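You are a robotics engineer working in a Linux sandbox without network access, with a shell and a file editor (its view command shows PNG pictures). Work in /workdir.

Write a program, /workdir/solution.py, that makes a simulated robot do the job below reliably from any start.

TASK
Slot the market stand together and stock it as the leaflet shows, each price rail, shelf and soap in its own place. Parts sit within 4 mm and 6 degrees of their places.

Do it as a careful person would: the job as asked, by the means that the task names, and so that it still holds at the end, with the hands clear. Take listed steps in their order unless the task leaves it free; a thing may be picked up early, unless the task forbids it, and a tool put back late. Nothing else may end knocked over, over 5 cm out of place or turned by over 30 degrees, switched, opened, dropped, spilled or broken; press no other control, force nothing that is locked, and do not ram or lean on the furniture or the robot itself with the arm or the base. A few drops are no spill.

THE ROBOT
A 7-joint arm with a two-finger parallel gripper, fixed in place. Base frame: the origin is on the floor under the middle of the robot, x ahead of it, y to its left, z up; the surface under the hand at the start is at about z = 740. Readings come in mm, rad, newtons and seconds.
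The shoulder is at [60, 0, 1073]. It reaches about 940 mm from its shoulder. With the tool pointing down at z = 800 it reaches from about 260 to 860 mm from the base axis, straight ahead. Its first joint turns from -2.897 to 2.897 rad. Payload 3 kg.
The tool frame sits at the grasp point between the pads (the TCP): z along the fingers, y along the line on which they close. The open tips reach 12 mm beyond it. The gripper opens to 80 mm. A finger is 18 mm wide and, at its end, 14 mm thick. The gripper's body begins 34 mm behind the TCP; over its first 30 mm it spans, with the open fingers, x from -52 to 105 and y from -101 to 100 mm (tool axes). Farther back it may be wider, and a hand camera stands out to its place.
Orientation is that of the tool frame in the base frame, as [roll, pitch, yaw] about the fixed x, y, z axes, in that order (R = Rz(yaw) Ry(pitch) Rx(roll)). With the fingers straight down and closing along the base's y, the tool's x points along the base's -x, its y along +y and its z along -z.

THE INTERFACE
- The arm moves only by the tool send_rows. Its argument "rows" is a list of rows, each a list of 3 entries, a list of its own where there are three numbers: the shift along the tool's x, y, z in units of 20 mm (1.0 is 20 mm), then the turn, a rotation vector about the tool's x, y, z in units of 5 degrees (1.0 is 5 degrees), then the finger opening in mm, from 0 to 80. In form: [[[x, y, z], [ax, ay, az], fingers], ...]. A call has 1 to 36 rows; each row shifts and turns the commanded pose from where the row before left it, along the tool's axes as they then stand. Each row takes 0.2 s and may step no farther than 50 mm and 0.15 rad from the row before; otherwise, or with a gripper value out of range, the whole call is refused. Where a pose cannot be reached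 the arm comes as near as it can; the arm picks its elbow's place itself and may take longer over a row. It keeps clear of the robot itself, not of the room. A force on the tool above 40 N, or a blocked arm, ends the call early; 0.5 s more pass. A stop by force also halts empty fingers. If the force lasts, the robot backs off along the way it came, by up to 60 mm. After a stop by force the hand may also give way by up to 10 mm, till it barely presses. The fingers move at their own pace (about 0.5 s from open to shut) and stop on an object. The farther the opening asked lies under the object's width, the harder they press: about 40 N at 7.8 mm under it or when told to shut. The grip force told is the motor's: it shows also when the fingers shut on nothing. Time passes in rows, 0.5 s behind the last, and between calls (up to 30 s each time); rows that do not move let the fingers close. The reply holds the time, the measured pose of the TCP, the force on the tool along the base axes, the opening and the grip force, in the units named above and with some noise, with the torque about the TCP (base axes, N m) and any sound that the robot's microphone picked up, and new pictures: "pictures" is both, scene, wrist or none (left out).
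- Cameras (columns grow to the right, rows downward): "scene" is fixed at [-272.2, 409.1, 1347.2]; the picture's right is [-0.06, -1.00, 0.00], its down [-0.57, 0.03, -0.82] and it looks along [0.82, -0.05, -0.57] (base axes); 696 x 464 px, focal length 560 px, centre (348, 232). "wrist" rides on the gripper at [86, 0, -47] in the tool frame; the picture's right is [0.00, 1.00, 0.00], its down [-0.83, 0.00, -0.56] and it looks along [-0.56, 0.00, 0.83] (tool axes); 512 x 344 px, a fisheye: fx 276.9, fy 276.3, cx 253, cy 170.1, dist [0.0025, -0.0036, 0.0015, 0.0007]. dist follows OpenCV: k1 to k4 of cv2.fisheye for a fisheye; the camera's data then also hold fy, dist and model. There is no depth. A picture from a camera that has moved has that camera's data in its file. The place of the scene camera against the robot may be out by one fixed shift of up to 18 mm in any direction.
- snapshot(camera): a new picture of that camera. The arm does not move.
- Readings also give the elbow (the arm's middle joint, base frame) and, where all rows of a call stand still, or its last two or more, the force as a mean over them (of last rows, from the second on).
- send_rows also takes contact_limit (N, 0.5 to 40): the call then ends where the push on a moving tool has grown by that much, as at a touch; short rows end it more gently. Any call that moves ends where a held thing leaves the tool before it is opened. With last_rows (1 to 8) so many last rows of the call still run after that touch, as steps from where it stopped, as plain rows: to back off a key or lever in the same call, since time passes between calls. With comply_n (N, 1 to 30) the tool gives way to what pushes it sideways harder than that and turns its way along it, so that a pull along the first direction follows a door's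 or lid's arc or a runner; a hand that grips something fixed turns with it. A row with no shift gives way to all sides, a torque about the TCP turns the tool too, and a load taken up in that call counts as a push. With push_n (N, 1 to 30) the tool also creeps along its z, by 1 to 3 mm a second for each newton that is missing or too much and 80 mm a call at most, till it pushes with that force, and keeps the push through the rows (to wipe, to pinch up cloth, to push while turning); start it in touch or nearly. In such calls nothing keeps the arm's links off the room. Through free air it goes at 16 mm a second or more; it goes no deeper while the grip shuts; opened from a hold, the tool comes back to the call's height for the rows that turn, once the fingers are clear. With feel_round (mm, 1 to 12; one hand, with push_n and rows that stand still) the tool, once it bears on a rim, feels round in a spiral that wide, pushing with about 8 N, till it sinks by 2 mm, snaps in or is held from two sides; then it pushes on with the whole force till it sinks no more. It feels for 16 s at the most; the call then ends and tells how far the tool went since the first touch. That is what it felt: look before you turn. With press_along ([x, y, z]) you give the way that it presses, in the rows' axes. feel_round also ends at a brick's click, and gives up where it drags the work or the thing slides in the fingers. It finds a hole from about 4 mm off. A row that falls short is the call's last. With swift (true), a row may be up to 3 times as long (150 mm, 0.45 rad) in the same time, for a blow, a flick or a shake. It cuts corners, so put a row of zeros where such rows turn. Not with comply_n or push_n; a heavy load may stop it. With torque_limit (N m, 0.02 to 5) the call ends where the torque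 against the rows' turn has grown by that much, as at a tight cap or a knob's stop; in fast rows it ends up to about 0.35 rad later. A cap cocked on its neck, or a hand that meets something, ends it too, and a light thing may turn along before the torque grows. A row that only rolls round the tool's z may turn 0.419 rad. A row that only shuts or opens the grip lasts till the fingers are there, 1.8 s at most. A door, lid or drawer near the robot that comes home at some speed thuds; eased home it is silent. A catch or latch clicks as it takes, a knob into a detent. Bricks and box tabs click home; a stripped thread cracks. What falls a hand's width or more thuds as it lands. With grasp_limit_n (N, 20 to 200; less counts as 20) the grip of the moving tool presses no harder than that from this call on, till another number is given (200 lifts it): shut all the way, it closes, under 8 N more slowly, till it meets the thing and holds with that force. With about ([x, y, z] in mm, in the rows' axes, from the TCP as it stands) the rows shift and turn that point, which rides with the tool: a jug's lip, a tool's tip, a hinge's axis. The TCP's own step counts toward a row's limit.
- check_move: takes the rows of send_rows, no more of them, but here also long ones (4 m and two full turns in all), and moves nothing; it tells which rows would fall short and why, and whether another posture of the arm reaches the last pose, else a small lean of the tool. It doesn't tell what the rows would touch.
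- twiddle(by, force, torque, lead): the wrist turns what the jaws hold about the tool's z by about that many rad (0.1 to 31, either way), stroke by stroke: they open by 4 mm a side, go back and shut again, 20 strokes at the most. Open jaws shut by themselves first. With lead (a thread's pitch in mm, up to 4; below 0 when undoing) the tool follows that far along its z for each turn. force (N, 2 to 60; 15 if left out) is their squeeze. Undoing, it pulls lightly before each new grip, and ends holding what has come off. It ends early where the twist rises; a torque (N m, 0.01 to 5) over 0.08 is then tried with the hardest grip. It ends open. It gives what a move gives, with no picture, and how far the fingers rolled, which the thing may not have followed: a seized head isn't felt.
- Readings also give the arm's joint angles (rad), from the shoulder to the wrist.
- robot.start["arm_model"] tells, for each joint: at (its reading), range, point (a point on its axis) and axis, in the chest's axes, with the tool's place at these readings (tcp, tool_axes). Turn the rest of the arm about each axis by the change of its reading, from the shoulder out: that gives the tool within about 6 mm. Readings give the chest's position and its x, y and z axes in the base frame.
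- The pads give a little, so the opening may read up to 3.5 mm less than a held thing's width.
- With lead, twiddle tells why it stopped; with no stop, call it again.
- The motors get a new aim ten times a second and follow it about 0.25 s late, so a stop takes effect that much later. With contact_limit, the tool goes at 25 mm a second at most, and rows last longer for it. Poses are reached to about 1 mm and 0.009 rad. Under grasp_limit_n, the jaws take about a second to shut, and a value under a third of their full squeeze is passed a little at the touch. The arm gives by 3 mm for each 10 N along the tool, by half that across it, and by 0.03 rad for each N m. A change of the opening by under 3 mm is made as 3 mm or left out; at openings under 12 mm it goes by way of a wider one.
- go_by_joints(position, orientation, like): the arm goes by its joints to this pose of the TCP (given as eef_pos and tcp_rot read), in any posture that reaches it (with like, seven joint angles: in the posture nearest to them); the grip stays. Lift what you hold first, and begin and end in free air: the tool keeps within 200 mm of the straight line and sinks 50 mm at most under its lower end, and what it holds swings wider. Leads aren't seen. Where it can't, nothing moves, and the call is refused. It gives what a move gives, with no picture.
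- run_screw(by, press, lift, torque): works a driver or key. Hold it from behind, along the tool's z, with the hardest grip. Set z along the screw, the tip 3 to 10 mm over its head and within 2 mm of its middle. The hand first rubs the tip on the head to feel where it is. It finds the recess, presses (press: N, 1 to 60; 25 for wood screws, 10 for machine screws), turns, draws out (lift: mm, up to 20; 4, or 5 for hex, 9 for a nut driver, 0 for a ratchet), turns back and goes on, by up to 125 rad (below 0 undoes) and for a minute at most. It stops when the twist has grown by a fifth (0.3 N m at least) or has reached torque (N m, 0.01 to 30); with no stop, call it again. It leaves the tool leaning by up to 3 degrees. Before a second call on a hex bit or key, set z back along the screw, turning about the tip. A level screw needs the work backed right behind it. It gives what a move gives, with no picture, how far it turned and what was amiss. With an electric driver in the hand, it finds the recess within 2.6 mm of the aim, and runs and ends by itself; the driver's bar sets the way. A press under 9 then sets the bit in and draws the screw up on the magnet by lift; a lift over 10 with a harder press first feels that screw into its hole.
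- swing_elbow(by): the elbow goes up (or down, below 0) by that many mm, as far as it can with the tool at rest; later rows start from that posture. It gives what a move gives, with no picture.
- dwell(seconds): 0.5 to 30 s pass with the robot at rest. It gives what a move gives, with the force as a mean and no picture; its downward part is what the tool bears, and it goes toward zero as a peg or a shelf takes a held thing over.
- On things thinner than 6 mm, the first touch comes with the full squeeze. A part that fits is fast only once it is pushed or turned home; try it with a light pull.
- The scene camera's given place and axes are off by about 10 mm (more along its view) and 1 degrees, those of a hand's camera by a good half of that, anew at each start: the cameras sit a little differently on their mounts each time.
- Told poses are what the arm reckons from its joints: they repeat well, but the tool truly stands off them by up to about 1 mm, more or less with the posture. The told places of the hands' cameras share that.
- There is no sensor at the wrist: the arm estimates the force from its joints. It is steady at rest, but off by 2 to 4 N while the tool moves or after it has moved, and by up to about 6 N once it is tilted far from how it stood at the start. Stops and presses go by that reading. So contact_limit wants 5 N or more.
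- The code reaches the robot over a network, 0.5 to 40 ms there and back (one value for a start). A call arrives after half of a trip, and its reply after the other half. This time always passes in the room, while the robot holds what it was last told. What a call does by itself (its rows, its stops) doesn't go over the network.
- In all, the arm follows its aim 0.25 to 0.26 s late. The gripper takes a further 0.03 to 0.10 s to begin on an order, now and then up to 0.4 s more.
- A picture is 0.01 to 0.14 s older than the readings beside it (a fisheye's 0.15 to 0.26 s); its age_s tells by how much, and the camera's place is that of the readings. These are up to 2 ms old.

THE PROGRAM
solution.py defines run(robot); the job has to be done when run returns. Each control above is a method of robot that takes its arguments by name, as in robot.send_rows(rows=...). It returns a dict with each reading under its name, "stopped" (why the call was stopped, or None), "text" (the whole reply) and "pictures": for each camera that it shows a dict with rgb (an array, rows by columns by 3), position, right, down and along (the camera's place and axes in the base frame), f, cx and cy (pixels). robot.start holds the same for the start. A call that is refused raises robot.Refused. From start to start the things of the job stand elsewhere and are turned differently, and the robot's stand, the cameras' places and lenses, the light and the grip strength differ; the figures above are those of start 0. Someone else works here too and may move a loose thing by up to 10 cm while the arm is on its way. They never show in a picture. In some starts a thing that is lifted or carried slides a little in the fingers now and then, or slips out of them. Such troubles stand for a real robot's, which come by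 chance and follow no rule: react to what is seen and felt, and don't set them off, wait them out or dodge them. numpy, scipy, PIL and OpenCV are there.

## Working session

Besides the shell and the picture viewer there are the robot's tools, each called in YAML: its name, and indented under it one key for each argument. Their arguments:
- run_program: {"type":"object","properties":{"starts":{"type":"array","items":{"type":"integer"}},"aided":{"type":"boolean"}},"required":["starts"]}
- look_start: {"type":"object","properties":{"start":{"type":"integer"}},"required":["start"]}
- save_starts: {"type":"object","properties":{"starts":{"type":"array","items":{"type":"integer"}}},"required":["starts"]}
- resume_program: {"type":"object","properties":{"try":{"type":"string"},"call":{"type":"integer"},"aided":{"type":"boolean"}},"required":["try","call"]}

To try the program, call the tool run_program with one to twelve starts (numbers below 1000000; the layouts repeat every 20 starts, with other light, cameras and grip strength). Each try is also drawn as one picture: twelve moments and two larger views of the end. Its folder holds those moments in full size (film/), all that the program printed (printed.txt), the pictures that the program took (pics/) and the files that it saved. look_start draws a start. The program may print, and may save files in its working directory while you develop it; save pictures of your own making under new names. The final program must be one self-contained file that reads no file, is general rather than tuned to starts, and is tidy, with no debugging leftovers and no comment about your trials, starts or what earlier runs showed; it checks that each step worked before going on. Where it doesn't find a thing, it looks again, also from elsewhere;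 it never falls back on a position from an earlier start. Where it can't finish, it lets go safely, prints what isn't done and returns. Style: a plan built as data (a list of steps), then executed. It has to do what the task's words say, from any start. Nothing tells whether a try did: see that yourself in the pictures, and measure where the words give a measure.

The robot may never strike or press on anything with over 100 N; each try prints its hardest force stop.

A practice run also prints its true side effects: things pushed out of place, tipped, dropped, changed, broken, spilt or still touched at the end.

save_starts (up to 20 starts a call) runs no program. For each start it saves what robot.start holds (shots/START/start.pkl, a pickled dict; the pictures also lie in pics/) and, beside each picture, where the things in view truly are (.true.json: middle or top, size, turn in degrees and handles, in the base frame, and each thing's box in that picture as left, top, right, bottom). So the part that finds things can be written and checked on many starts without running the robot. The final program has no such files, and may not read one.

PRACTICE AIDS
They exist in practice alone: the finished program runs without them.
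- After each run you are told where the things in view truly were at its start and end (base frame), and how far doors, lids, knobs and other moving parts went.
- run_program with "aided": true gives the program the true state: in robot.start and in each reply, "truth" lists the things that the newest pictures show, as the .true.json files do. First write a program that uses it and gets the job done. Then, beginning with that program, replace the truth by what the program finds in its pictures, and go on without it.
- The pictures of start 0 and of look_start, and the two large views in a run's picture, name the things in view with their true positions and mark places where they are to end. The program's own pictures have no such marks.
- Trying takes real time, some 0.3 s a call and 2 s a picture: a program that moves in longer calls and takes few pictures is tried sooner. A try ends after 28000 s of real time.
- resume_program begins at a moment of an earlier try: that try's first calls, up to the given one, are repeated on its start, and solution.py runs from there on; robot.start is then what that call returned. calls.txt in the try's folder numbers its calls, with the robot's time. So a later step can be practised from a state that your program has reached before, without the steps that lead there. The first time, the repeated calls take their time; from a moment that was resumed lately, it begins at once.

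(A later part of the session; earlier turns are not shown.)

View /workdir/v/show.png

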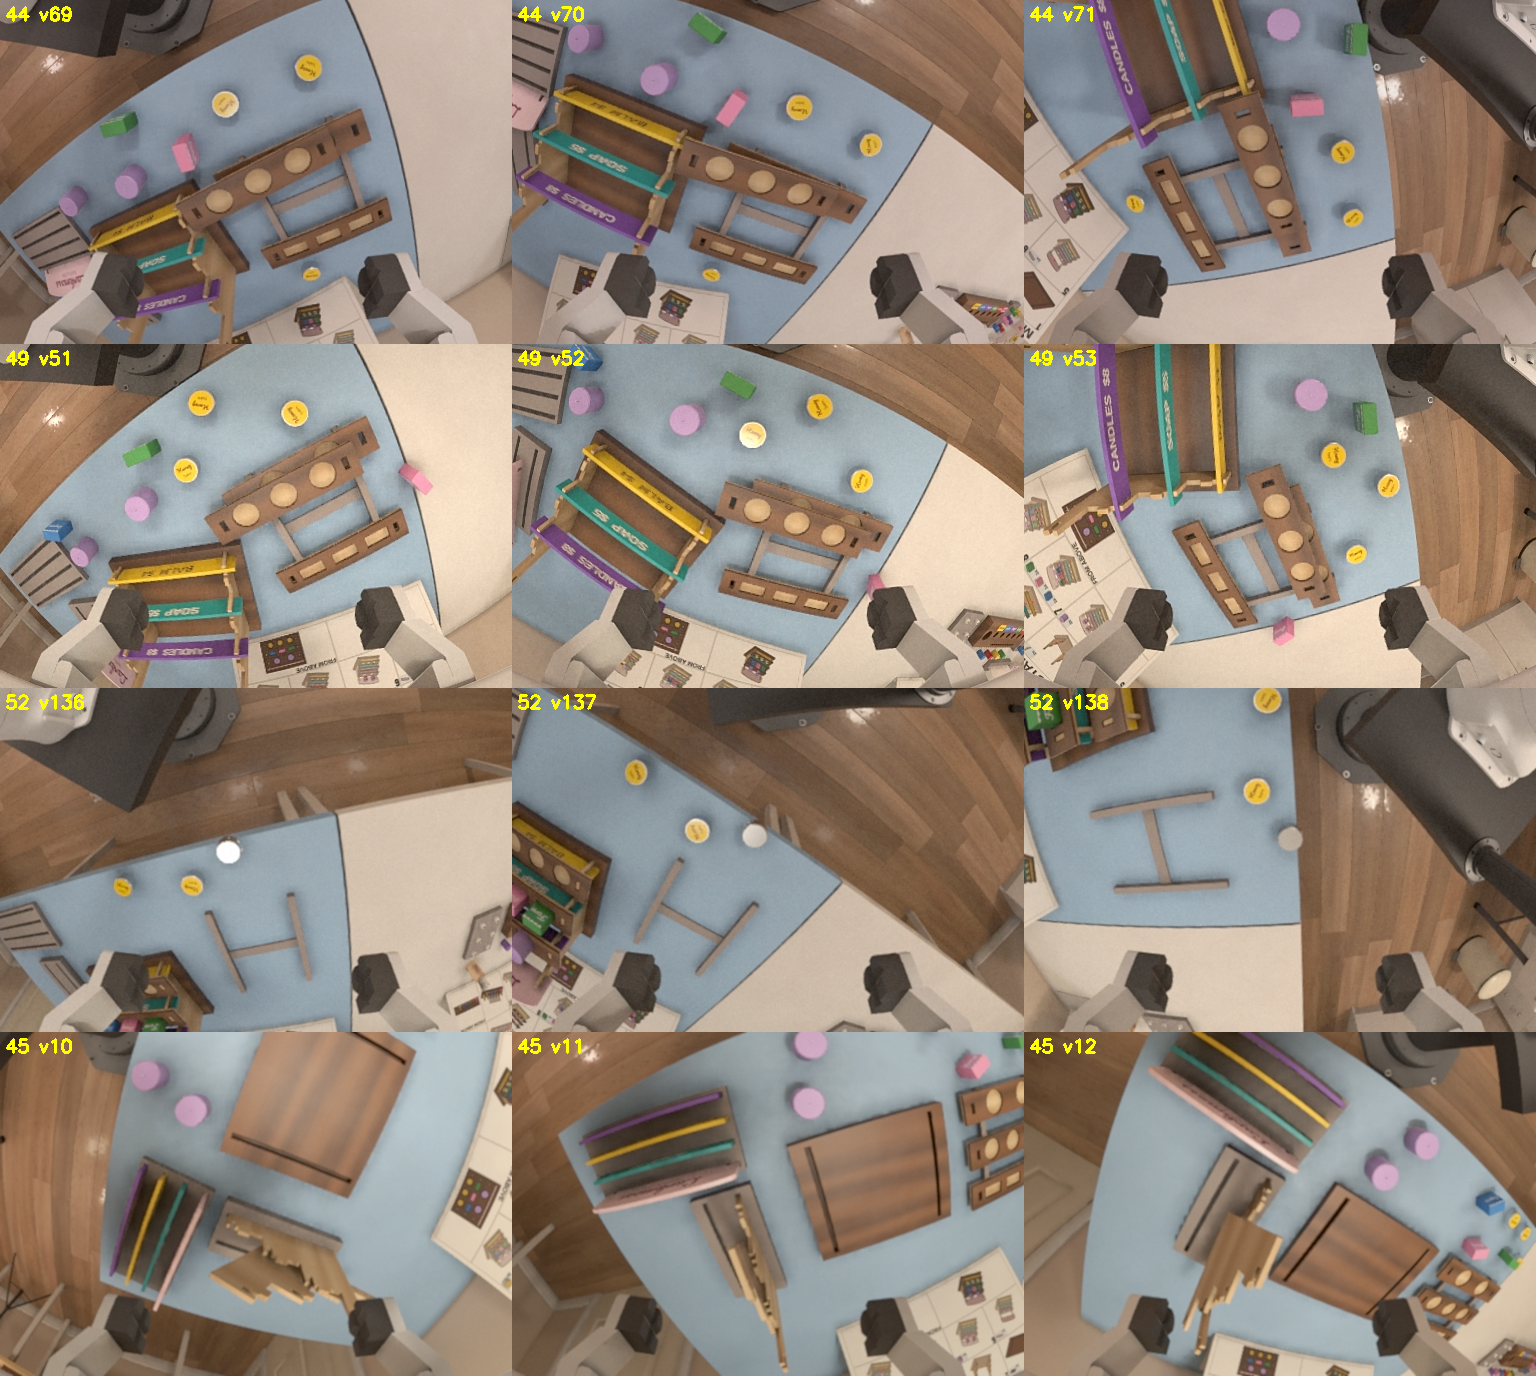

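```bash
cd /workdir; wc -l src/*.py; ls dev; ls
```

```text
  115 src/a_geometry.py
  328 src/b_shapes.py
  281 src/c_camera.py
  203 src/d_search.py
  164 src/e_arm.py
  257 src/f_bench.py
  184 src/g_grips.py
  248 src/h_hand.py
  277 src/i_job.py
 2057 total
_sol.py
build.py
cal0.npy
cols.pkl
core.py
crop.py
drops.py
dry.py
e1.py
e10.py
e2.py
e3.py
e4.py
e5.py
e6.py
e7.py
e8.py
e9.py
ed.py
explib.py
hook.py
inject.py
mont.py
mount0.npy
mounts.pkl
show.py
src_012
state.py
t1.py
t10.py
t11.py
t12.py
t13.py
t14.py
t15.py
t16.py
t17.py
t18.py
t19.py
t2.py
t20.py
t21.py
t22.py
t23.py
t24.py
t25.py
t26.py
t27.py
t28.py
t29.py
t3.py
t30.py
t31.py
t32.py
t33.py
t34.py
t35.py
t36.py
t37.py
t38.py
t39.py
t4.py
t40.py
t41.py
t42.py
t43.py
t5.py
t6.py
t7.py
t8.py
t9.py
tr.sh
vis.py
x1.py
dev
pics
runs
shots
solution.py
src
start0
v
```

```bash
cd /workdir; cat src/a_geometry.py src/b_shapes.py src/c_camera.py
```

```text
"""Slot the market stand together and stock it as its leaflet shows.

The hand camera is calibrated on the stand's base, every part is found by its colour and
measured by fitting its edges, and a plan of steps (part, seat) is carried out.  Each part
is measured again in the hand just above its seat, felt home, and checked by eye.
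Lengths are in mm; a pose is a 4 x 4 matrix; a part's origin is the middle of its underside.
"""
import copy
import itertools
from contextlib import suppress
from dataclasses import dataclass, field
from functools import cache, cached_property

import cv2
import numpy as np
from scipy.ndimage import map_coordinates
from scipy.spatial import ConvexHull, cKDTree
from scipy.spatial.transform import Rotation

# ---------------------------------------------------------------- poses

UP = np.array([0.0, 0.0, 1.0])
QUARTER_TURNS = [np.diag([0, 0, 0, 1.0]) + np.pad(R.round(), (0, 1)) for R in Rotation.create_group("O").as_matrix()]


def pose(x=0.0, y=0.0, z=0.0, yaw=0.0, pitch=0.0, roll=0.0):
    """A pose from a place and angles in degrees."""
    T = np.eye(4)
    T[:3, :3] = Rotation.from_euler("xyz", [roll, pitch, yaw], degrees=True).as_matrix()
    T[:3, 3] = x, y, z
    return T


def twist(v):
    """A pose from a shift and a rotation vector; of several rows, one pose each."""
    T = np.zeros((*v.shape[:-1], 4, 4))
    T[..., :3, :3] = cv2.Rodrigues(v[3:])[0] if v.ndim == 1 else Rotation.from_rotvec(v[:, 3:]).as_matrix()
    T[..., :3, 3], T[..., 3, 3] = v[..., :3], 1.0
    return T


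def untwist(T):
    return np.r_[T[:3, 3], Rotation.from_matrix(T[:3, :3]).as_rotvec()]


def inv(T):
    out = np.eye(4)
    out[:3, :3] = T[:3, :3].T
    out[:3, 3] = -T[:3, :3].T @ T[:3, 3]
    return out


def apply(T, points):
    return np.asarray(points, float) @ T[:3, :3].T + T[:3, 3]


def apply_each(poses, points):
    return points @ poses[:, :3, :3].transpose(0, 2, 1) + poses[:, None, :3, 3]


def shifted(T, by):
    """T moved along the base axes."""
    out = T.copy()
    out[:3, 3] += by
    return out


def raised(T, dz):
    return shifted(T, dz * UP)


def backed(T, by):
    """T moved back along its own z."""
    return shifted(T, -by * T[:3, 2])


def turned_about(point, turn):
    return shifted(turn, point - apply(turn, point))


def between(A, B, s):
    """The pose a share s of the way from A to B."""
    return A @ twist(s * untwist(inv(A) @ B))


def yaw_of(T):
    return float(np.degrees(np.arctan2(T[1, 0], T[0, 0])))


def upright(T, z):
    return pose(T[0, 3], T[1, 3], z, yaw_of(T))


def turned_like(T, like):
    """T or T turned half round, whichever is nearer to `like`."""
    return T @ pose(yaw=180 * round(wrap(yaw_of(like) - yaw_of(T)) / 180))


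def wrap(angle, period=360.0):
    return (angle + period / 2) % period - period / 2


def unit(v):
    return v / (np.linalg.norm(v, axis=-1, keepdims=True) + 1e-12)


def gap(A, B):
    """Distance between two poses' origins."""
    return float(np.linalg.norm(A[:3, 3] - B[:3, 3]))


def turn_between(A, B):
    return float(np.degrees(np.linalg.norm(untwist(inv(A) @ B)[3:])))


# ---------------------------------------------------------------- the parts' shapes

GROOVE_X = 96.0                       # the side panels stand this far from the middle
GROOVE_FLOOR, RACK_FLOOR = 5.0, 4.0
RISERS = (-90.0, -38.0, 14.0)         # where each step of a panel begins ...
TREADS = (51.0, 91.0, 131.0)          # ... and how high it is
POST_Y, POST_TOP, POST_SLOT_Y, POST_SLOT_FLOOR = 66.0, 191.0, 78.0, 171.0
SLOT_AT, TAB_AT, TAB_HEIGHT, CHAMFER = 9.0, 25.0, 8.0, 1.2
RAIL_HEIGHT, SIGN_HEIGHT, SIGN_NOTCH = 34.0, 80.0, 16.0
SHELF_THICK, POCKET_RIM, POCKET_FLOOR = 9.0, 8.2, 4.4
POCKETS = {"tin": (-60.0, 0.0, 60.0), "soap": (-60.0, 0.0, 60.0), "candle": (-42.0, 42.0)}
PANEL_PITCH = 52.0                    # in their rack
FAR = 30.0                            # clearances count up to this
PLAN_SCALE = 0.342                    # of the leaflet's view from above


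@dataclass
class Shape:
    """Boxes that fill a thing, points on its edges and coloured points on its faces.

    An edge row holds the point, the edge's direction, the normals of the two faces that
    meet there and a vector across each of these faces.
    """
    boxes: np.ndarray
    edges: np.ndarray
    paint: list = field(default_factory=list)
    round: bool = False
    colour: str = None                # beside every edge, if there is one such
    variants: tuple = ()              # shapes with other edges, where the light decides which ones show

    def __post_init__(self):
        self.boxes = np.array(self.boxes, float).reshape(-1, 2, 3)
        self.low, self.high = self.boxes[:, 0].min(0), self.boxes[:, 1].max(0)
        self.middle = (self.low + self.high) / 2
        self.radius = float(np.linalg.norm(self.high - self.middle))

    @cached_property
    def skin(self):
        points = np.vstack([box_skin(*box, max(5.0, self.radius / 30)) for box in self.boxes])
        if self.round:
            points[:, :2] = unit(points[:, :2]) * abs(points[:, :2]).max(1, keepdims=True)
        return np.vstack([points, self.boxes.mean(1)])

    def distance(self, points):
        """How near the nearest of the points comes; below zero if it is inside."""
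        near = np.ascontiguousarray(points.T)
        near = near[:, (abs(near - self.middle[:, None]) < (self.high - self.middle + FAR)[:, None]).all(0)]
        if self.round:
            near = np.array([np.hypot(*near[:2]), 0 * near[0], near[2]])
        low, high = self.boxes.transpose(1, 2, 0)[..., None]
        out = np.array([np.maximum(a - p, p - b) for p, a, b in zip(near, low, high)])
        deepest = out.max(0).min(initial=FAR)
        return float(deepest if deepest <= 0 else np.sqrt((np.maximum(out, 0) ** 2).sum(0).min(initial=FAR ** 2)))

    def lowest(self, T):
        """The height of its lowest point at the pose T."""
        halves = np.diff(self.boxes, axis=1)[:, 0] / 2
        drops = halves @ abs(T[2, :3])
        if self.round:
            drops = halves[:, 0] * np.linalg.norm(T[2, :2]) + halves[:, 2] * abs(T[2, 2])
        return float((apply(T, self.boxes.mean(1))[:, 2] - drops).min())

    def laid(self, turn, z):
        """The pose with that turn in which its middle is over the origin and its lowest point at the height z."""
        T = shifted(turn, -apply(turn, self.middle))
        return raised(T, z - self.lowest(T))


def lattice(low, high, step):
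    axes = [np.linspace(a, b, int(np.ceil((b - a) / step)) + 1) for a, b in zip(low, high)]
    return np.stack(np.meshgrid(*axes, indexing="ij"), -1).reshape(-1, len(axes))


def box_skin(low, high, step=9.0):
    points = lattice(low, high, step)
    return points[((points == low) | (points == high)).any(1)]


def edge(a, b, normals, across, margin=1.5, least=4):
    length = np.linalg.norm(b - a)
    margin = min(margin, length / 2)
    count = 1 if length < 3 else max(least, int(length / 3))
    at = margin + (length - 2 * margin) * (np.arange(count) + 0.5) / count
    along = (b - a) / length
    return [[a + s * along, along, *normals, *across] for s in at]


def prism(outline, axis, low, high, smooth=False, hole=False, least=4):
    """Edges of an anticlockwise outline drawn out along an axis; of a hole, those round its floor."""
    others = [i for i in range(3) if i != axis]
    up = np.eye(3)[axis]
    corners = np.zeros((len(outline), 3))
    corners[:, others] = outline
    sides = np.roll(corners, -1, 0) - corners
    normals = np.zeros_like(sides)
    normals[:, others] = unit(sides[:, others[::-1]] * [1, -1]) * (-1 if hole else 1)
    depth, rows = (high - low) * up, []
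    for i, (a, side, n) in enumerate(zip(corners, sides, normals)):
        if hole:
            rows += edge(a + high * up, a + side + high * up, (up, n), (0 * n, 0 * n))
            rows += edge(a + low * up, a + side + low * up, (n, n), (8 * n, 8 * n))
            continue
        rows += edge(a + high * up, a + side + high * up, (up, n), (-8 * n, -depth))
        rows += edge(a + low * up, a + side + low * up, (-up, n), (-8 * n, depth))
        flat = smooth or n @ normals[i - 1] > 0.9
        across = (0 * side, 0 * side) if flat else (side, -sides[i - 1])
        rows += edge(a + low * up, a + high * up, (n, normals[i - 1]), across, 1.0, least)
    return np.array(rows)


def chamfered(outline, sizes):
    """The outline with each corner cut off by its size."""
    outline = np.array(outline, float)
    before, after = unit(np.roll(outline, 1, 0) - outline), unit(np.roll(outline, -1, 0) - outline)
    return np.array([point for corner, size, *sides in zip(outline, sizes, before, after)
                     for point in ([corner + size * side for side in sides] if size else [corner])])


def oblong(x, y, width, depth):
    return np.array([[-1, -1], [1, -1], [1, 1], [-1, 1]]) * [width / 2, depth / 2] + [x, y]


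def circle(x, radius, count=56):
    angles = 2 * np.pi * np.arange(count) / count
    return np.c_[x + radius * np.cos(angles), radius * np.sin(angles)]


def level(outline, z):
    return np.c_[outline, np.full(len(outline), z)]


def base_shape():
    top = lattice((-116, -94, 20), (116, 94, 20), 22)
    ends = np.vstack([lattice((x, -84, 20), (x, 84, 20), 14) for x in (-GROOVE_X, GROOVE_X)])
    around = box_skin(np.array([-130.0, -108, 0]), np.array([130.0, 108, 40]), 20)
    around = around[(around[:, 2] == 20)] * [1, 1, 0.5]
    paint = [("walnut", top[abs(abs(top[:, 0]) - GROOVE_X) > 8], 1.0), ("dark", ends, 0.3),
             ("table", around, 0.7)]
    return Shape([(-122, -100, 0), (122, 100, 20)], prism(oblong(0, 0, 244, 200), 2, 0, 20), paint)


def panel_shape():
    top, boxes = [], []
    for y, z in zip(RISERS, TREADS):
        slot, tab, floor = y + SLOT_AT, y + TAB_AT, z - RAIL_HEIGHT / 2
        top += [(y, z), (slot - 3.3, z), (slot - 3.3, floor), (slot + 3.3, floor), (slot + 3.3, z),
                (tab - 8, z), (tab - 8, z + TAB_HEIGHT), (tab + 8, z + TAB_HEIGHT), (tab + 8, z),
                (y + 52, z)]
    floor = POST_SLOT_FLOOR
    top += [(POST_Y, POST_TOP), (74.7, POST_TOP), (74.7, floor), (81.3, floor), (81.3, POST_TOP),
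            (90, POST_TOP)]
    for (y0, z0), (y1, _) in zip(top, top[1:]):
        if y1 > y0:
            boxes.append([(-3, y0, 0), (3, y1, z0)])
    inside = np.vstack([lattice((0, a[1] + 2, b[2] - 3), (0, b[1] - 2, b[2] - 3), 8) for a, b in boxes]
                       + [lattice((0, y, 26), (0, y, z), 16)
                          for y, z in ((-87, 45), (-35, 85), (17, 125), (69, 185), (87, 185))])
    beside = np.vstack([lattice((0, y + 8, z + 22), (0, y + 40, z + 22), 10)
                        for y, z in zip(RISERS, TREADS)] + [lattice((0, 98, 30), (0, 98, 190), 16)])
    leads = CHAMFER * np.array([0, 1, 0, 0, 1, 0, 1, 1, 0, 0] * 3 + [0, 1, 0, 0, 1, 0, 0, 0])
    edges = prism(chamfered([*top, (90, 0), (-90, 0)], leads)[::-1], 0, -3, 3)
    return Shape(boxes, edges, [("birch", inside, 1.0), ("birch", beside, -0.3)], colour="birch")


def plate_shape(colour, height, notch, arch=0.0):
    """A price rail or the sign: a plate along x with two notches in its lower edge."""
    foot = [(-112, 0)]
    for x in (-GROOVE_X, GROOVE_X):
        foot += [(x - 3.3, 0), (x - 3.3, notch), (x + 3.3, notch), (x + 3.3, 0)]
    xs = 112 * np.cos(np.linspace(0, np.pi, 13 if arch else 2))
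    zs = height - arch * (1 - np.sqrt(1 - (xs / 112) ** 2))
    boxes = [[(x1, -3, 0), (x0, 3, min(z0, z1))] for x0, x1, z0, z1 in zip(xs, xs[1:], zs, zs[1:])]
    edges = prism(np.array(foot + [(112, 0)] + list(zip(xs, zs))), 1, -3, 3, least=12)
    brow = height - arch - 2
    inside = lattice((-109, 0, brow), (109, 0, brow), 6)
    if arch:
        inside = np.vstack([inside, lattice((-50, 0, height - 5), (50, 0, height - 5), 10)])
    beyond = np.array([(s * x, 0, brow) for s in (-1, 1) for x in (116, 120, 124)])
    return Shape(boxes, edges, [(colour, inside, 1.0), (colour, beyond, -0.2)], colour=colour)


def shelf_shape(ware):
    """Its walnut top shows no edge against its own walnut sides, but they do against the birch below."""
    pockets = [oblong(x, 0, 41.7, 21.6) if ware == "soap" else circle(x, 18.6 if ware == "tin" else 20.5)
               for x in POCKETS[ware]]
    outer = prism(oblong(0, 0, 230, 50), 2, 0, SHELF_THICK)
    upper, lower = outer[:, 2, 2] > 0.5, outer[:, 2, 2] < -0.5
    seam = outer[upper].copy()
    seam[:, 0, 2], seam[:, 2], seam[:, 4], seam[:, 5] = POCKET_FLOOR, seam[:, 3], 4 * UP, -5 * UP
    outer[upper, 4:], outer[lower, 5] = 0, 5 * UP
    edges = [outer, seam, *(prism(p, 2, POCKET_FLOOR, POCKET_RIM, hole=True) for p in pockets)]
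    top = lattice((-111, -22, SHELF_THICK), (111, 22, SHELF_THICK), 7.5)
    inward = np.max([[cv2.pointPolygonTest(p.astype(np.float32), (x, y), True) for x, y, _ in top]
                     for p in pockets], 0)
    paint = [("walnut", top[inward < -2], 0.6), ("birch", top[inward > 3] - 2 * UP, 0.6),
             ("birch", top[inward < -2], -0.6)]
    half = pockets[0][:, 1].max()
    xs = [-115, *(f(p[:, 0]) for p in pockets for f in (min, max)), 115]
    boxes = [[(-115, -25, 0), (115, 25, POCKET_FLOOR)]]
    boxes += [[(-115, y0, 0), (115, y1, POCKET_RIM)] for y0, y1 in ((-25, -half), (half, 25))]
    boxes += [[(x0, -25, 0), (x1, 25, POCKET_RIM)] for x0, x1 in zip(xs[::2], xs[1::2])]
    return Shape(boxes, np.vstack(edges), paint)


def soap_shape(colour):
    inside = lattice((-18, -8, 4), (18, 8, 45), 12)
    beside = level(circle(0, 1, 16) * [29, 17], 46)
    return Shape([(-20, -10, 0), (20, 10, 46)], prism(oblong(0, 0, 39.1, 19.2), 2, 1.6, 45.7),
                 [(colour, inside, 1.2), (colour, beside, -0.3)], colour=colour)


def candle_shape():
    inside = np.vstack([level(circle(0, r, 12), z) for r, z in ((18, 5), (18, 24), (18, 43), (8, 43))])
    return Shape([(-20, -20, 0), (20, 20, 43.5)], prism(circle(0, 19.8), 2, 2.3, 43.2, smooth=True),
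                 [("lilac", inside, 1.2), ("lilac", level(circle(0, 26, 16), 43), -0.3)], True, "lilac")


def disc(radius, z):
    """The edge round a flat patch of colour that faces up."""
    edges = prism(circle(0, radius), 2, 0, z, smooth=True)
    edges = edges[edges[:, 2, 2] > 0.5]
    edges[:, 3], edges[:, 4:] = UP, 6 * edges[:, 3:4]
    return edges


def tin_shape():
    """Its metal mirrors what is round it; so the label shows, or the lid in a glare, and at times the body."""
    box, label, body = [(-18, -18, 0), (18, 18, 22.5)], disc(16.05, 22.7), prism(circle(0, 17.6), 2, 0.8, 21, smooth=True)
    inside = np.vstack([level(circle(0, r, 14), 22) for r in (14, 11, 6)])
    variants = (Shape(box, label, colour="label"), Shape(box, disc(17.7, 21.6), colour="label"),
                Shape(box, np.vstack([label, body[body[:, 2, 2] < 0.5]])))
    return Shape(box, label, [("label", inside, 1.2), ("label", level(circle(0, 23, 16), 22), -1.0)],
                 True, "label", variants)


def leaflet_shape():
< truncated lines 352-411 >
...      [(32, -10, -125), (90, 10, -75)], [(-65, -65, -300), (65, 65, -125)]]
    for side in (-1, 1):
        for inner, outer, half, z0, z1 in ((0, 14, 9, -8, 12), (5, 20, 10, -15, -8), (8, 27, 11, -34, -15)):
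            y0, y1 = sorted((side * (opening / 2 + inner), side * (opening / 2 + outer)))
            boxes.append([(-half, y0, z0), (half, y1, z1)])
    return Shape(boxes, np.zeros((0, 6, 3)))


@dataclass(eq=False)
class Thing:
    kind: str
    shape: Shape
    T: np.ndarray
    seat: np.ndarray = None       # its pose in the base's frame, once it has been put there
    level: bool = True            # whether its height and tilt are known from what it rests on

    @property
    def family(self):
        return self.kind.split()[-1]

    @property
    def middle(self):
        return apply(self.T, self.shape.middle)


def clearance(shape, T, things):
    """The room between a shape at T and the things."""
    middle, back = apply(T, shape.middle), inv(T)
    points = [apply(back @ thing.T, thing.shape.skin) for thing in things
              if np.linalg.norm(thing.middle - middle) < thing.shape.radius + shape.radius + FAR]
    return shape.distance(np.vstack(points)) if points else FAR


# ---------------------------------------------------------------- pictures and edge fitting


class View:
    """One picture.  `mount` is shared by a camera's pictures and holds its calibration."""

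    def __init__(self, picture, mount=None, tool=None, opening=80.0):
        self.rgb = np.asarray(picture["rgb"])
        self.smooth = cv2.GaussianBlur(self.rgb.astype(np.float32), (0, 0), 0.7)
        u, _, vt = np.linalg.svd(np.array([picture["right"], picture["down"], picture["along"]]).T)
        self.told = np.eye(4)
        self.told[:3, :3], self.told[:3, 3] = u @ vt, picture["position"]
        self.focal = np.array([picture["f"], picture.get("fy", picture["f"])])
        self.centre = np.array([picture["cx"], picture["cy"]])
        self.dist = picture["dist"] if picture.get("model") == "fisheye" else None
        self.mount = np.zeros(6) if mount is None else mount
        self.tool, self.opening = tool, opening
        self.classes = self.free = None
        self.trust = 0.3 if self.dist is None else 1.0        # the scene camera sees less finely

    @property
    def T(self):
        return self.told @ twist(self.mount)

    def from_tool(self):
        """The same picture with the tool's frame for the base frame."""
        view = copy.copy(self)
        view.told, view.tool = inv(self.tool) @ self.told, np.eye(4)
        return view

    def project(self, points):
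        local = apply(inv(self.T), points)
        if self.dist is None:
            return local[..., :2] / np.maximum(local[..., 2:], 1e-3) * self.focal + self.centre
        r = np.hypot(local[..., 0], local[..., 1]) + 1e-9
        angle = np.arctan2(r, local[..., 2])
        bent = angle * np.polyval([*self.dist[::-1], 1.0], angle ** 2)
        return local[..., :2] * (bent / r)[..., None] * self.focal + self.centre

    def rays(self, pixels):
        flat = (np.asarray(pixels, float) - self.centre) / self.focal
        if self.dist is not None:
            bent = np.linalg.norm(flat, axis=-1, keepdims=True) + 1e-9
            angle = bent / np.polyval([*self.dist[::-1], 1.0], bent ** 2)
            flat = flat / bent * np.tan(angle)
        return unit(np.concatenate([flat, np.ones_like(flat[..., :1])], -1)) @ self.T[:3, :3].T

    def on_level(self, pixels, z):
        """Where the pixels' rays meet the height z; far away where they don't."""
        rays, eye = self.rays(pixels), self.T[:3, 3]
        return eye + rays * ((z - eye[2]) / np.minimum(rays[..., 2:], -1e-3))

    def inside(self, pixels, margin=3):
        size = np.array(self.rgb.shape[1::-1])
        return ((pixels >= margin) & (pixels <= size - 1 - margin)).all(-1)

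    def across(self, edges, T):
        """The pixels of the edge points of a thing at T, and the unit vectors across the edges there."""
        points = apply(T, edges[:, 0])
        pixels = self.project(points)
        tangent = unit(self.project(points + 0.2 * edges[:, 1] @ T[:3, :3].T) - pixels)
        return pixels, tangent[:, ::-1] * [1, -1]

    def colours(self, pixels):
        return np.stack([map_coordinates(self.smooth[..., c], [pixels[..., 1], pixels[..., 0]],
                                         order=1, mode="nearest") for c in range(3)], -1)

    def beside(self, colour, pixels, normal):
        """1 where the colour lies on either side of the pixels, much less where it doesn't."""
        if colour is None:
            return 1.0
        sides = [map_coordinates(self.classes[colour], np.moveaxis(side[..., ::-1], -1, 0), float, order=1)
                 for side in (pixels + 1.5 * normal, pixels - 1.5 * normal)]
        return np.clip(0.15 + np.maximum(*sides) / 127, 0, 1)

    def hidden(self, points, shape, T, grow):
        """Which points lie behind a shape whose boxes are grown by `grow`."""
        eye, local = apply(inv(T), self.T[:3, 3]), apply(inv(T), points)
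        low, high = shape.boxes[:, 0] - grow, shape.boxes[:, 1] + grow
        apart = ((eye < low) | (eye > high)).any(1)
        rate = 1 / (local - eye + 1e-9)[:, None]
        t0, t1 = (low[apart] - eye) * rate, (high[apart] - eye) * rate
        enter, leave = np.minimum(t0, t1).max(-1), np.maximum(t0, t1).min(-1)
        return ((enter < leave) & (enter < 1) & (leave > 0)).any(1)

    def hand_mask(self, grow):
        """True in the pixels of the hand camera that the gripper may cover."""
        mask = np.zeros(self.rgb.shape[:2], np.uint8)
        if self.dist is not None:
            hand = hand_shape(round(self.opening))
            for low, high in hand.boxes[np.abs(hand.boxes[:, :, 0]).max(1) < 25]:
                pixels = self.project(apply(self.tool, box_skin(low - grow, high + grow)))
                corners = cv2.convexHull(pixels.astype(np.int32))
                if high[1] - low[1] < 100:
                    cv2.fillConvexPoly(mask, corners, 1)
            rim = apply(self.tool, lattice((22 + grow, -110, -34 + grow), (22 + grow, 110, -34 + grow), 10))
            rim = np.vstack([self.project(rim), [(900, 900), (-400, 900)]])
            cv2.fillPoly(mask, [rim.astype(np.int32)], 1)
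        return mask > 0


def visible_edges(view, shape, T, others=(), slack=1.0):
    """The edge rows that show clearly in a view, and how near each one's neighbour edge is."""
    edges = shape.edges
    world = edges_at(edges, T)
    points = world[:, 0]
    sight = unit(view.T[:3, 3] - points)
    facing = np.einsum("nk,njk->nj", sight, world[:, 2:4]) > 0
    pixels, normal = view.across(edges, T)
    widths = np.abs(np.einsum("njk,nk->nj", view.project(points[:, None] + world[:, 4:]) - pixels[:, None], normal))
    room = np.where(facing.all(1), widths.min(1), 99.0)
    keep = facing.any(1) & (room > 3.0) & view.inside(pixels, 5) & (abs((sight * world[:, 1]).sum(1)) < 0.97)
    index = np.flatnonzero(keep)
    column, row = np.round(pixels[index]).astype(int).T
    index = index[~view.hand_mask(slack)[row, column]]
    if len(shape.boxes) > 1:
        index = index[~view.hidden(points[index], shape, T, -0.25)]
    for other in others:
        index = index[~view.hidden(points[index], other.shape, other.T, slack)]
    return edges[index], room[index]


def match_edges(view, edges, room, T, reach, colour=None):
    """Look across each edge for the picture's nearest clear step, best one beside the thing's colour."""
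    pixels, normal = view.across(edges, T)
    offsets = np.arange(-reach - 1, reach + 1.01, 0.5)
    lines = pixels[:, None] + offsets[None, :, None] * normal[:, None]
    profile = view.colours(lines)
    step = np.linalg.norm(profile[:, 2:] - profile[:, :-2], axis=-1)
    left, middle, right = step[:, :-2], step[:, 1:-1], step[:, 2:]
    offsets = offsets[2:-2]
    peaks = (middle >= left) & (middle > right) & (abs(offsets) < np.maximum(room[:, None] * 0.6, 2))
    peaks = peaks * view.beside(colour, lines[:, 2:-2], normal[:, None])
    merit = peaks * np.sqrt(middle) * np.exp(-0.5 * (offsets / (0.8 * reach)) ** 2)
    best = np.arange(len(edges)), merit.argmax(1)
    left, middle, right = left[best], middle[best], right[best]
    offset = offsets[best[1]] + 0.25 * (left - right) / np.minimum(left - 2 * middle + right, -1e-6)
    floor = 2.0 + 0.015 * profile.mean((1, 2))
    weight = np.clip(middle / floor - 1, 0, 3) / 3 * peaks[best]
    return pixels + np.clip(offset, -reach, reach)[:, None] * normal, normal, weight


def solve(residuals, x, sigma, weight, scale):
    """A few robust Gauss-Newton steps on x, which is drawn toward zero by the prior sigma."""
    steps = np.minimum(sigma, np.tile([0.1] * 3 + [1e-3] * 3, len(x) // 6))
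    r = residuals(x)
    J = np.stack([(residuals(x + h * e) - r) / h for h, e in zip(steps, np.eye(len(x)))], 1)
    dx = np.zeros(len(x))
    for spread in (2 * scale, scale, scale, scale, scale):
        w = weight / (1 + ((r + J @ dx) / spread) ** 2) ** 2 / max(1.0, scale) ** 2
        information = J.T @ (J * w[:, None]) + np.diag(1 / sigma ** 2)
        dx = -np.linalg.solve(information, J.T @ (w * r) + x / sigma ** 2)
    return x + dx, r + J @ dx


@dataclass
class Fit:
    T: np.ndarray
    share: float          # of the edge points expected in view, those that were found
    count: int
    merit: float          # for comparing fits: the clear edge points found, less those missed

    @property
    def good(self):
        return self.share > 0.55 and self.count > 25


def best_of(fits):
    return max(fits, key=lambda fit: fit.merit)


def spread_of(x, y, z, roll, pitch, yaw):
    return np.r_[x, y, z, np.radians([roll, pitch, yaw])]


def pivot_of(shape, T):
    """An upright frame in the middle of a thing, square to it."""
    x, y, _ = T[:3, np.argmin(abs(T[2, :2]))]
    return pose(*apply(T, shape.middle), np.degrees(np.arctan2(y, x)))


def fit_edges(views, shape, T, sigma, others=(), reaches=(6, 4, 3, 2, 2), about=None, slack=1.0):
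    """Refine the pose T, whose errors in the frame `about` are as large as sigma."""
    if shape.variants:
        return best_of(fit_edges(views, variant, T, sigma, others, reaches, about) for variant in shape.variants)
    about = pivot_of(shape, T) if about is None else about
    x, found, local = np.zeros(6), Fit(T, 0.0, 0, -np.inf), inv(about) @ T

    def placed(x):
        return about @ twist(x) @ local

    for turn, reach in enumerate(reaches):
        if turn < 3:
            shown = [visible_edges(v, shape, placed(x), others, slack) for v in views]
        matches = [(v, e[:, 0], *match_edges(v, e, room, placed(x), reach, shape.colour))
                   for v, (e, room) in zip(views, shown) if len(e)]
        if not matches:
            break
        weight = np.concatenate([m[-1] for m in matches])
        trust = np.concatenate([np.full(len(m[1]), m[0].trust) for m in matches])

        def residuals(x):
            return np.concatenate([((v.project(apply(placed(x), p)) - seen) * n).sum(1)
                                   for v, p, seen, n, _ in matches])

        x, r = solve(residuals, x, sigma, weight, reach / 2)
        hits = (abs(r) < 1.0) & (weight > 0)
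        merit = trust @ np.where(hits, np.minimum(2 * weight, 1) - r ** 2 / 2, -1) - np.sum((x / sigma) ** 2) / 4
        found = Fit(placed(x), float(hits.mean()), int(hits.sum()), merit)
    return found


def edge_strength(view, shape, T, others, poses):
    """For each of the poses near T, the sum of the picture's steps in colour across the edges."""
    edges = visible_edges(view, shape, T, others)[0]
    edges = edges[::1 + len(edges) // 160]
    normal = view.across(edges, T)[1]
    pixels = view.project(apply_each(poses, edges[:, 0]))
    step = np.linalg.norm(view.colours(pixels + 2 * normal) - view.colours(pixels - 2 * normal), axis=-1)
    return np.where(view.inside(pixels), np.tanh(step / 12) * view.beside(shape.colour, pixels, normal), 0.4).sum(-1)


def fit_widely(views, shape, T, sigma, span, others=(), about=None):
    """Like fit_edges, where the pose T may also be out by as much as `span`."""
    about = pivot_of(shape, T) if about is None else about
    best = best_of(fit_edges(views, shape, T, sigma, others, reaches, about) for reaches in ((6, 4, 3, 2, 2), (2, 2, 2)))
    random = np.random.default_rng(0)
    for _ in range(3 * span.any()):
        steps = random.uniform(-1, 1, (2000, 6)) * (random.random((2000, 6)) < 0.6) * (span > 0)
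        start = best.T if best.share > 0.4 else T
        poses = about @ twist(steps * span) @ inv(about) @ start
        scores = sum(edge_strength(view, shape, start, others, poses) for view in views)
        fits, tried = [], np.zeros(6)
        for _ in range(4):
            scores[abs(steps - tried).max(1) < 0.2] = -1
            tried = steps[scores.argmax()]
            fits.append(fit_edges(views, shape, poses[scores.argmax()], sigma, others, about=about))
        better = best_of(fits)
        if better.merit > best.merit + 4:
            best = better
        elif best.good:
            break
    return best


def align(view, things, middle):
    """Correct a camera's mount so that its picture agrees with the things round `middle`."""
    edges = [edges_at(visible_edges(view, thing.shape, thing.T, [t for t in things if t is not thing])[0], thing.T)
             for thing in things if thing.shape.paint]
    everything = Shape(np.zeros((2, 3)), np.vstack(edges))
    fit = fit_widely([view], everything, np.eye(4), spread_of(15, 15, 15, 1, 1, 1), spread_of(50, 50, 0, 0, 0, 2),
                     about=pose(*middle))
    if fit.good:
        view.mount[:] = untwist(inv(view.told) @ inv(fit.T) @ view.T)


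def calibrate(views, base_in_view, table, table_spread):
    """The camera's mount and the base's pose, from the base as each view alone shows it."""
    shape, mount, T = SHAPES["base"], views[0].mount, base_in_view[0]
    T = upright(T, table)
    sigma = np.r_[spread_of(12, 12, 12, 1.5, 1.5, 1.5), spread_of(60, 60, table_spread, 0.05, 0.05, 5)]
    x = np.r_[mount, np.zeros(6)]
    for reach in (3, 2, 2):
        matches = []
        for view, seen_at in zip(views, base_in_view):
            edges, room = visible_edges(view, shape, seen_at, slack=12.0)
            matches.append((view, edges[:, 0], *match_edges(view, edges, room, seen_at, reach)))

        def residuals(x):
            mount[:] = x[:6]
            return np.concatenate([((v.project(apply(T @ twist(x[6:]), p)) - seen) * n).sum(1)
                                   for v, p, seen, n, _ in matches])

        weight = np.concatenate([m[-1] for m in matches])
        for scale in (30, 8, 2, 1) if reach == 3 else (1,):
            x = solve(residuals, x, sigma, weight, scale)[0]
        r = residuals(x)
        base_in_view = [T @ twist(x[6:])] * len(views)
    return base_in_view[0], float(np.mean((abs(r) < 1.0) & (weight > 0)))
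```

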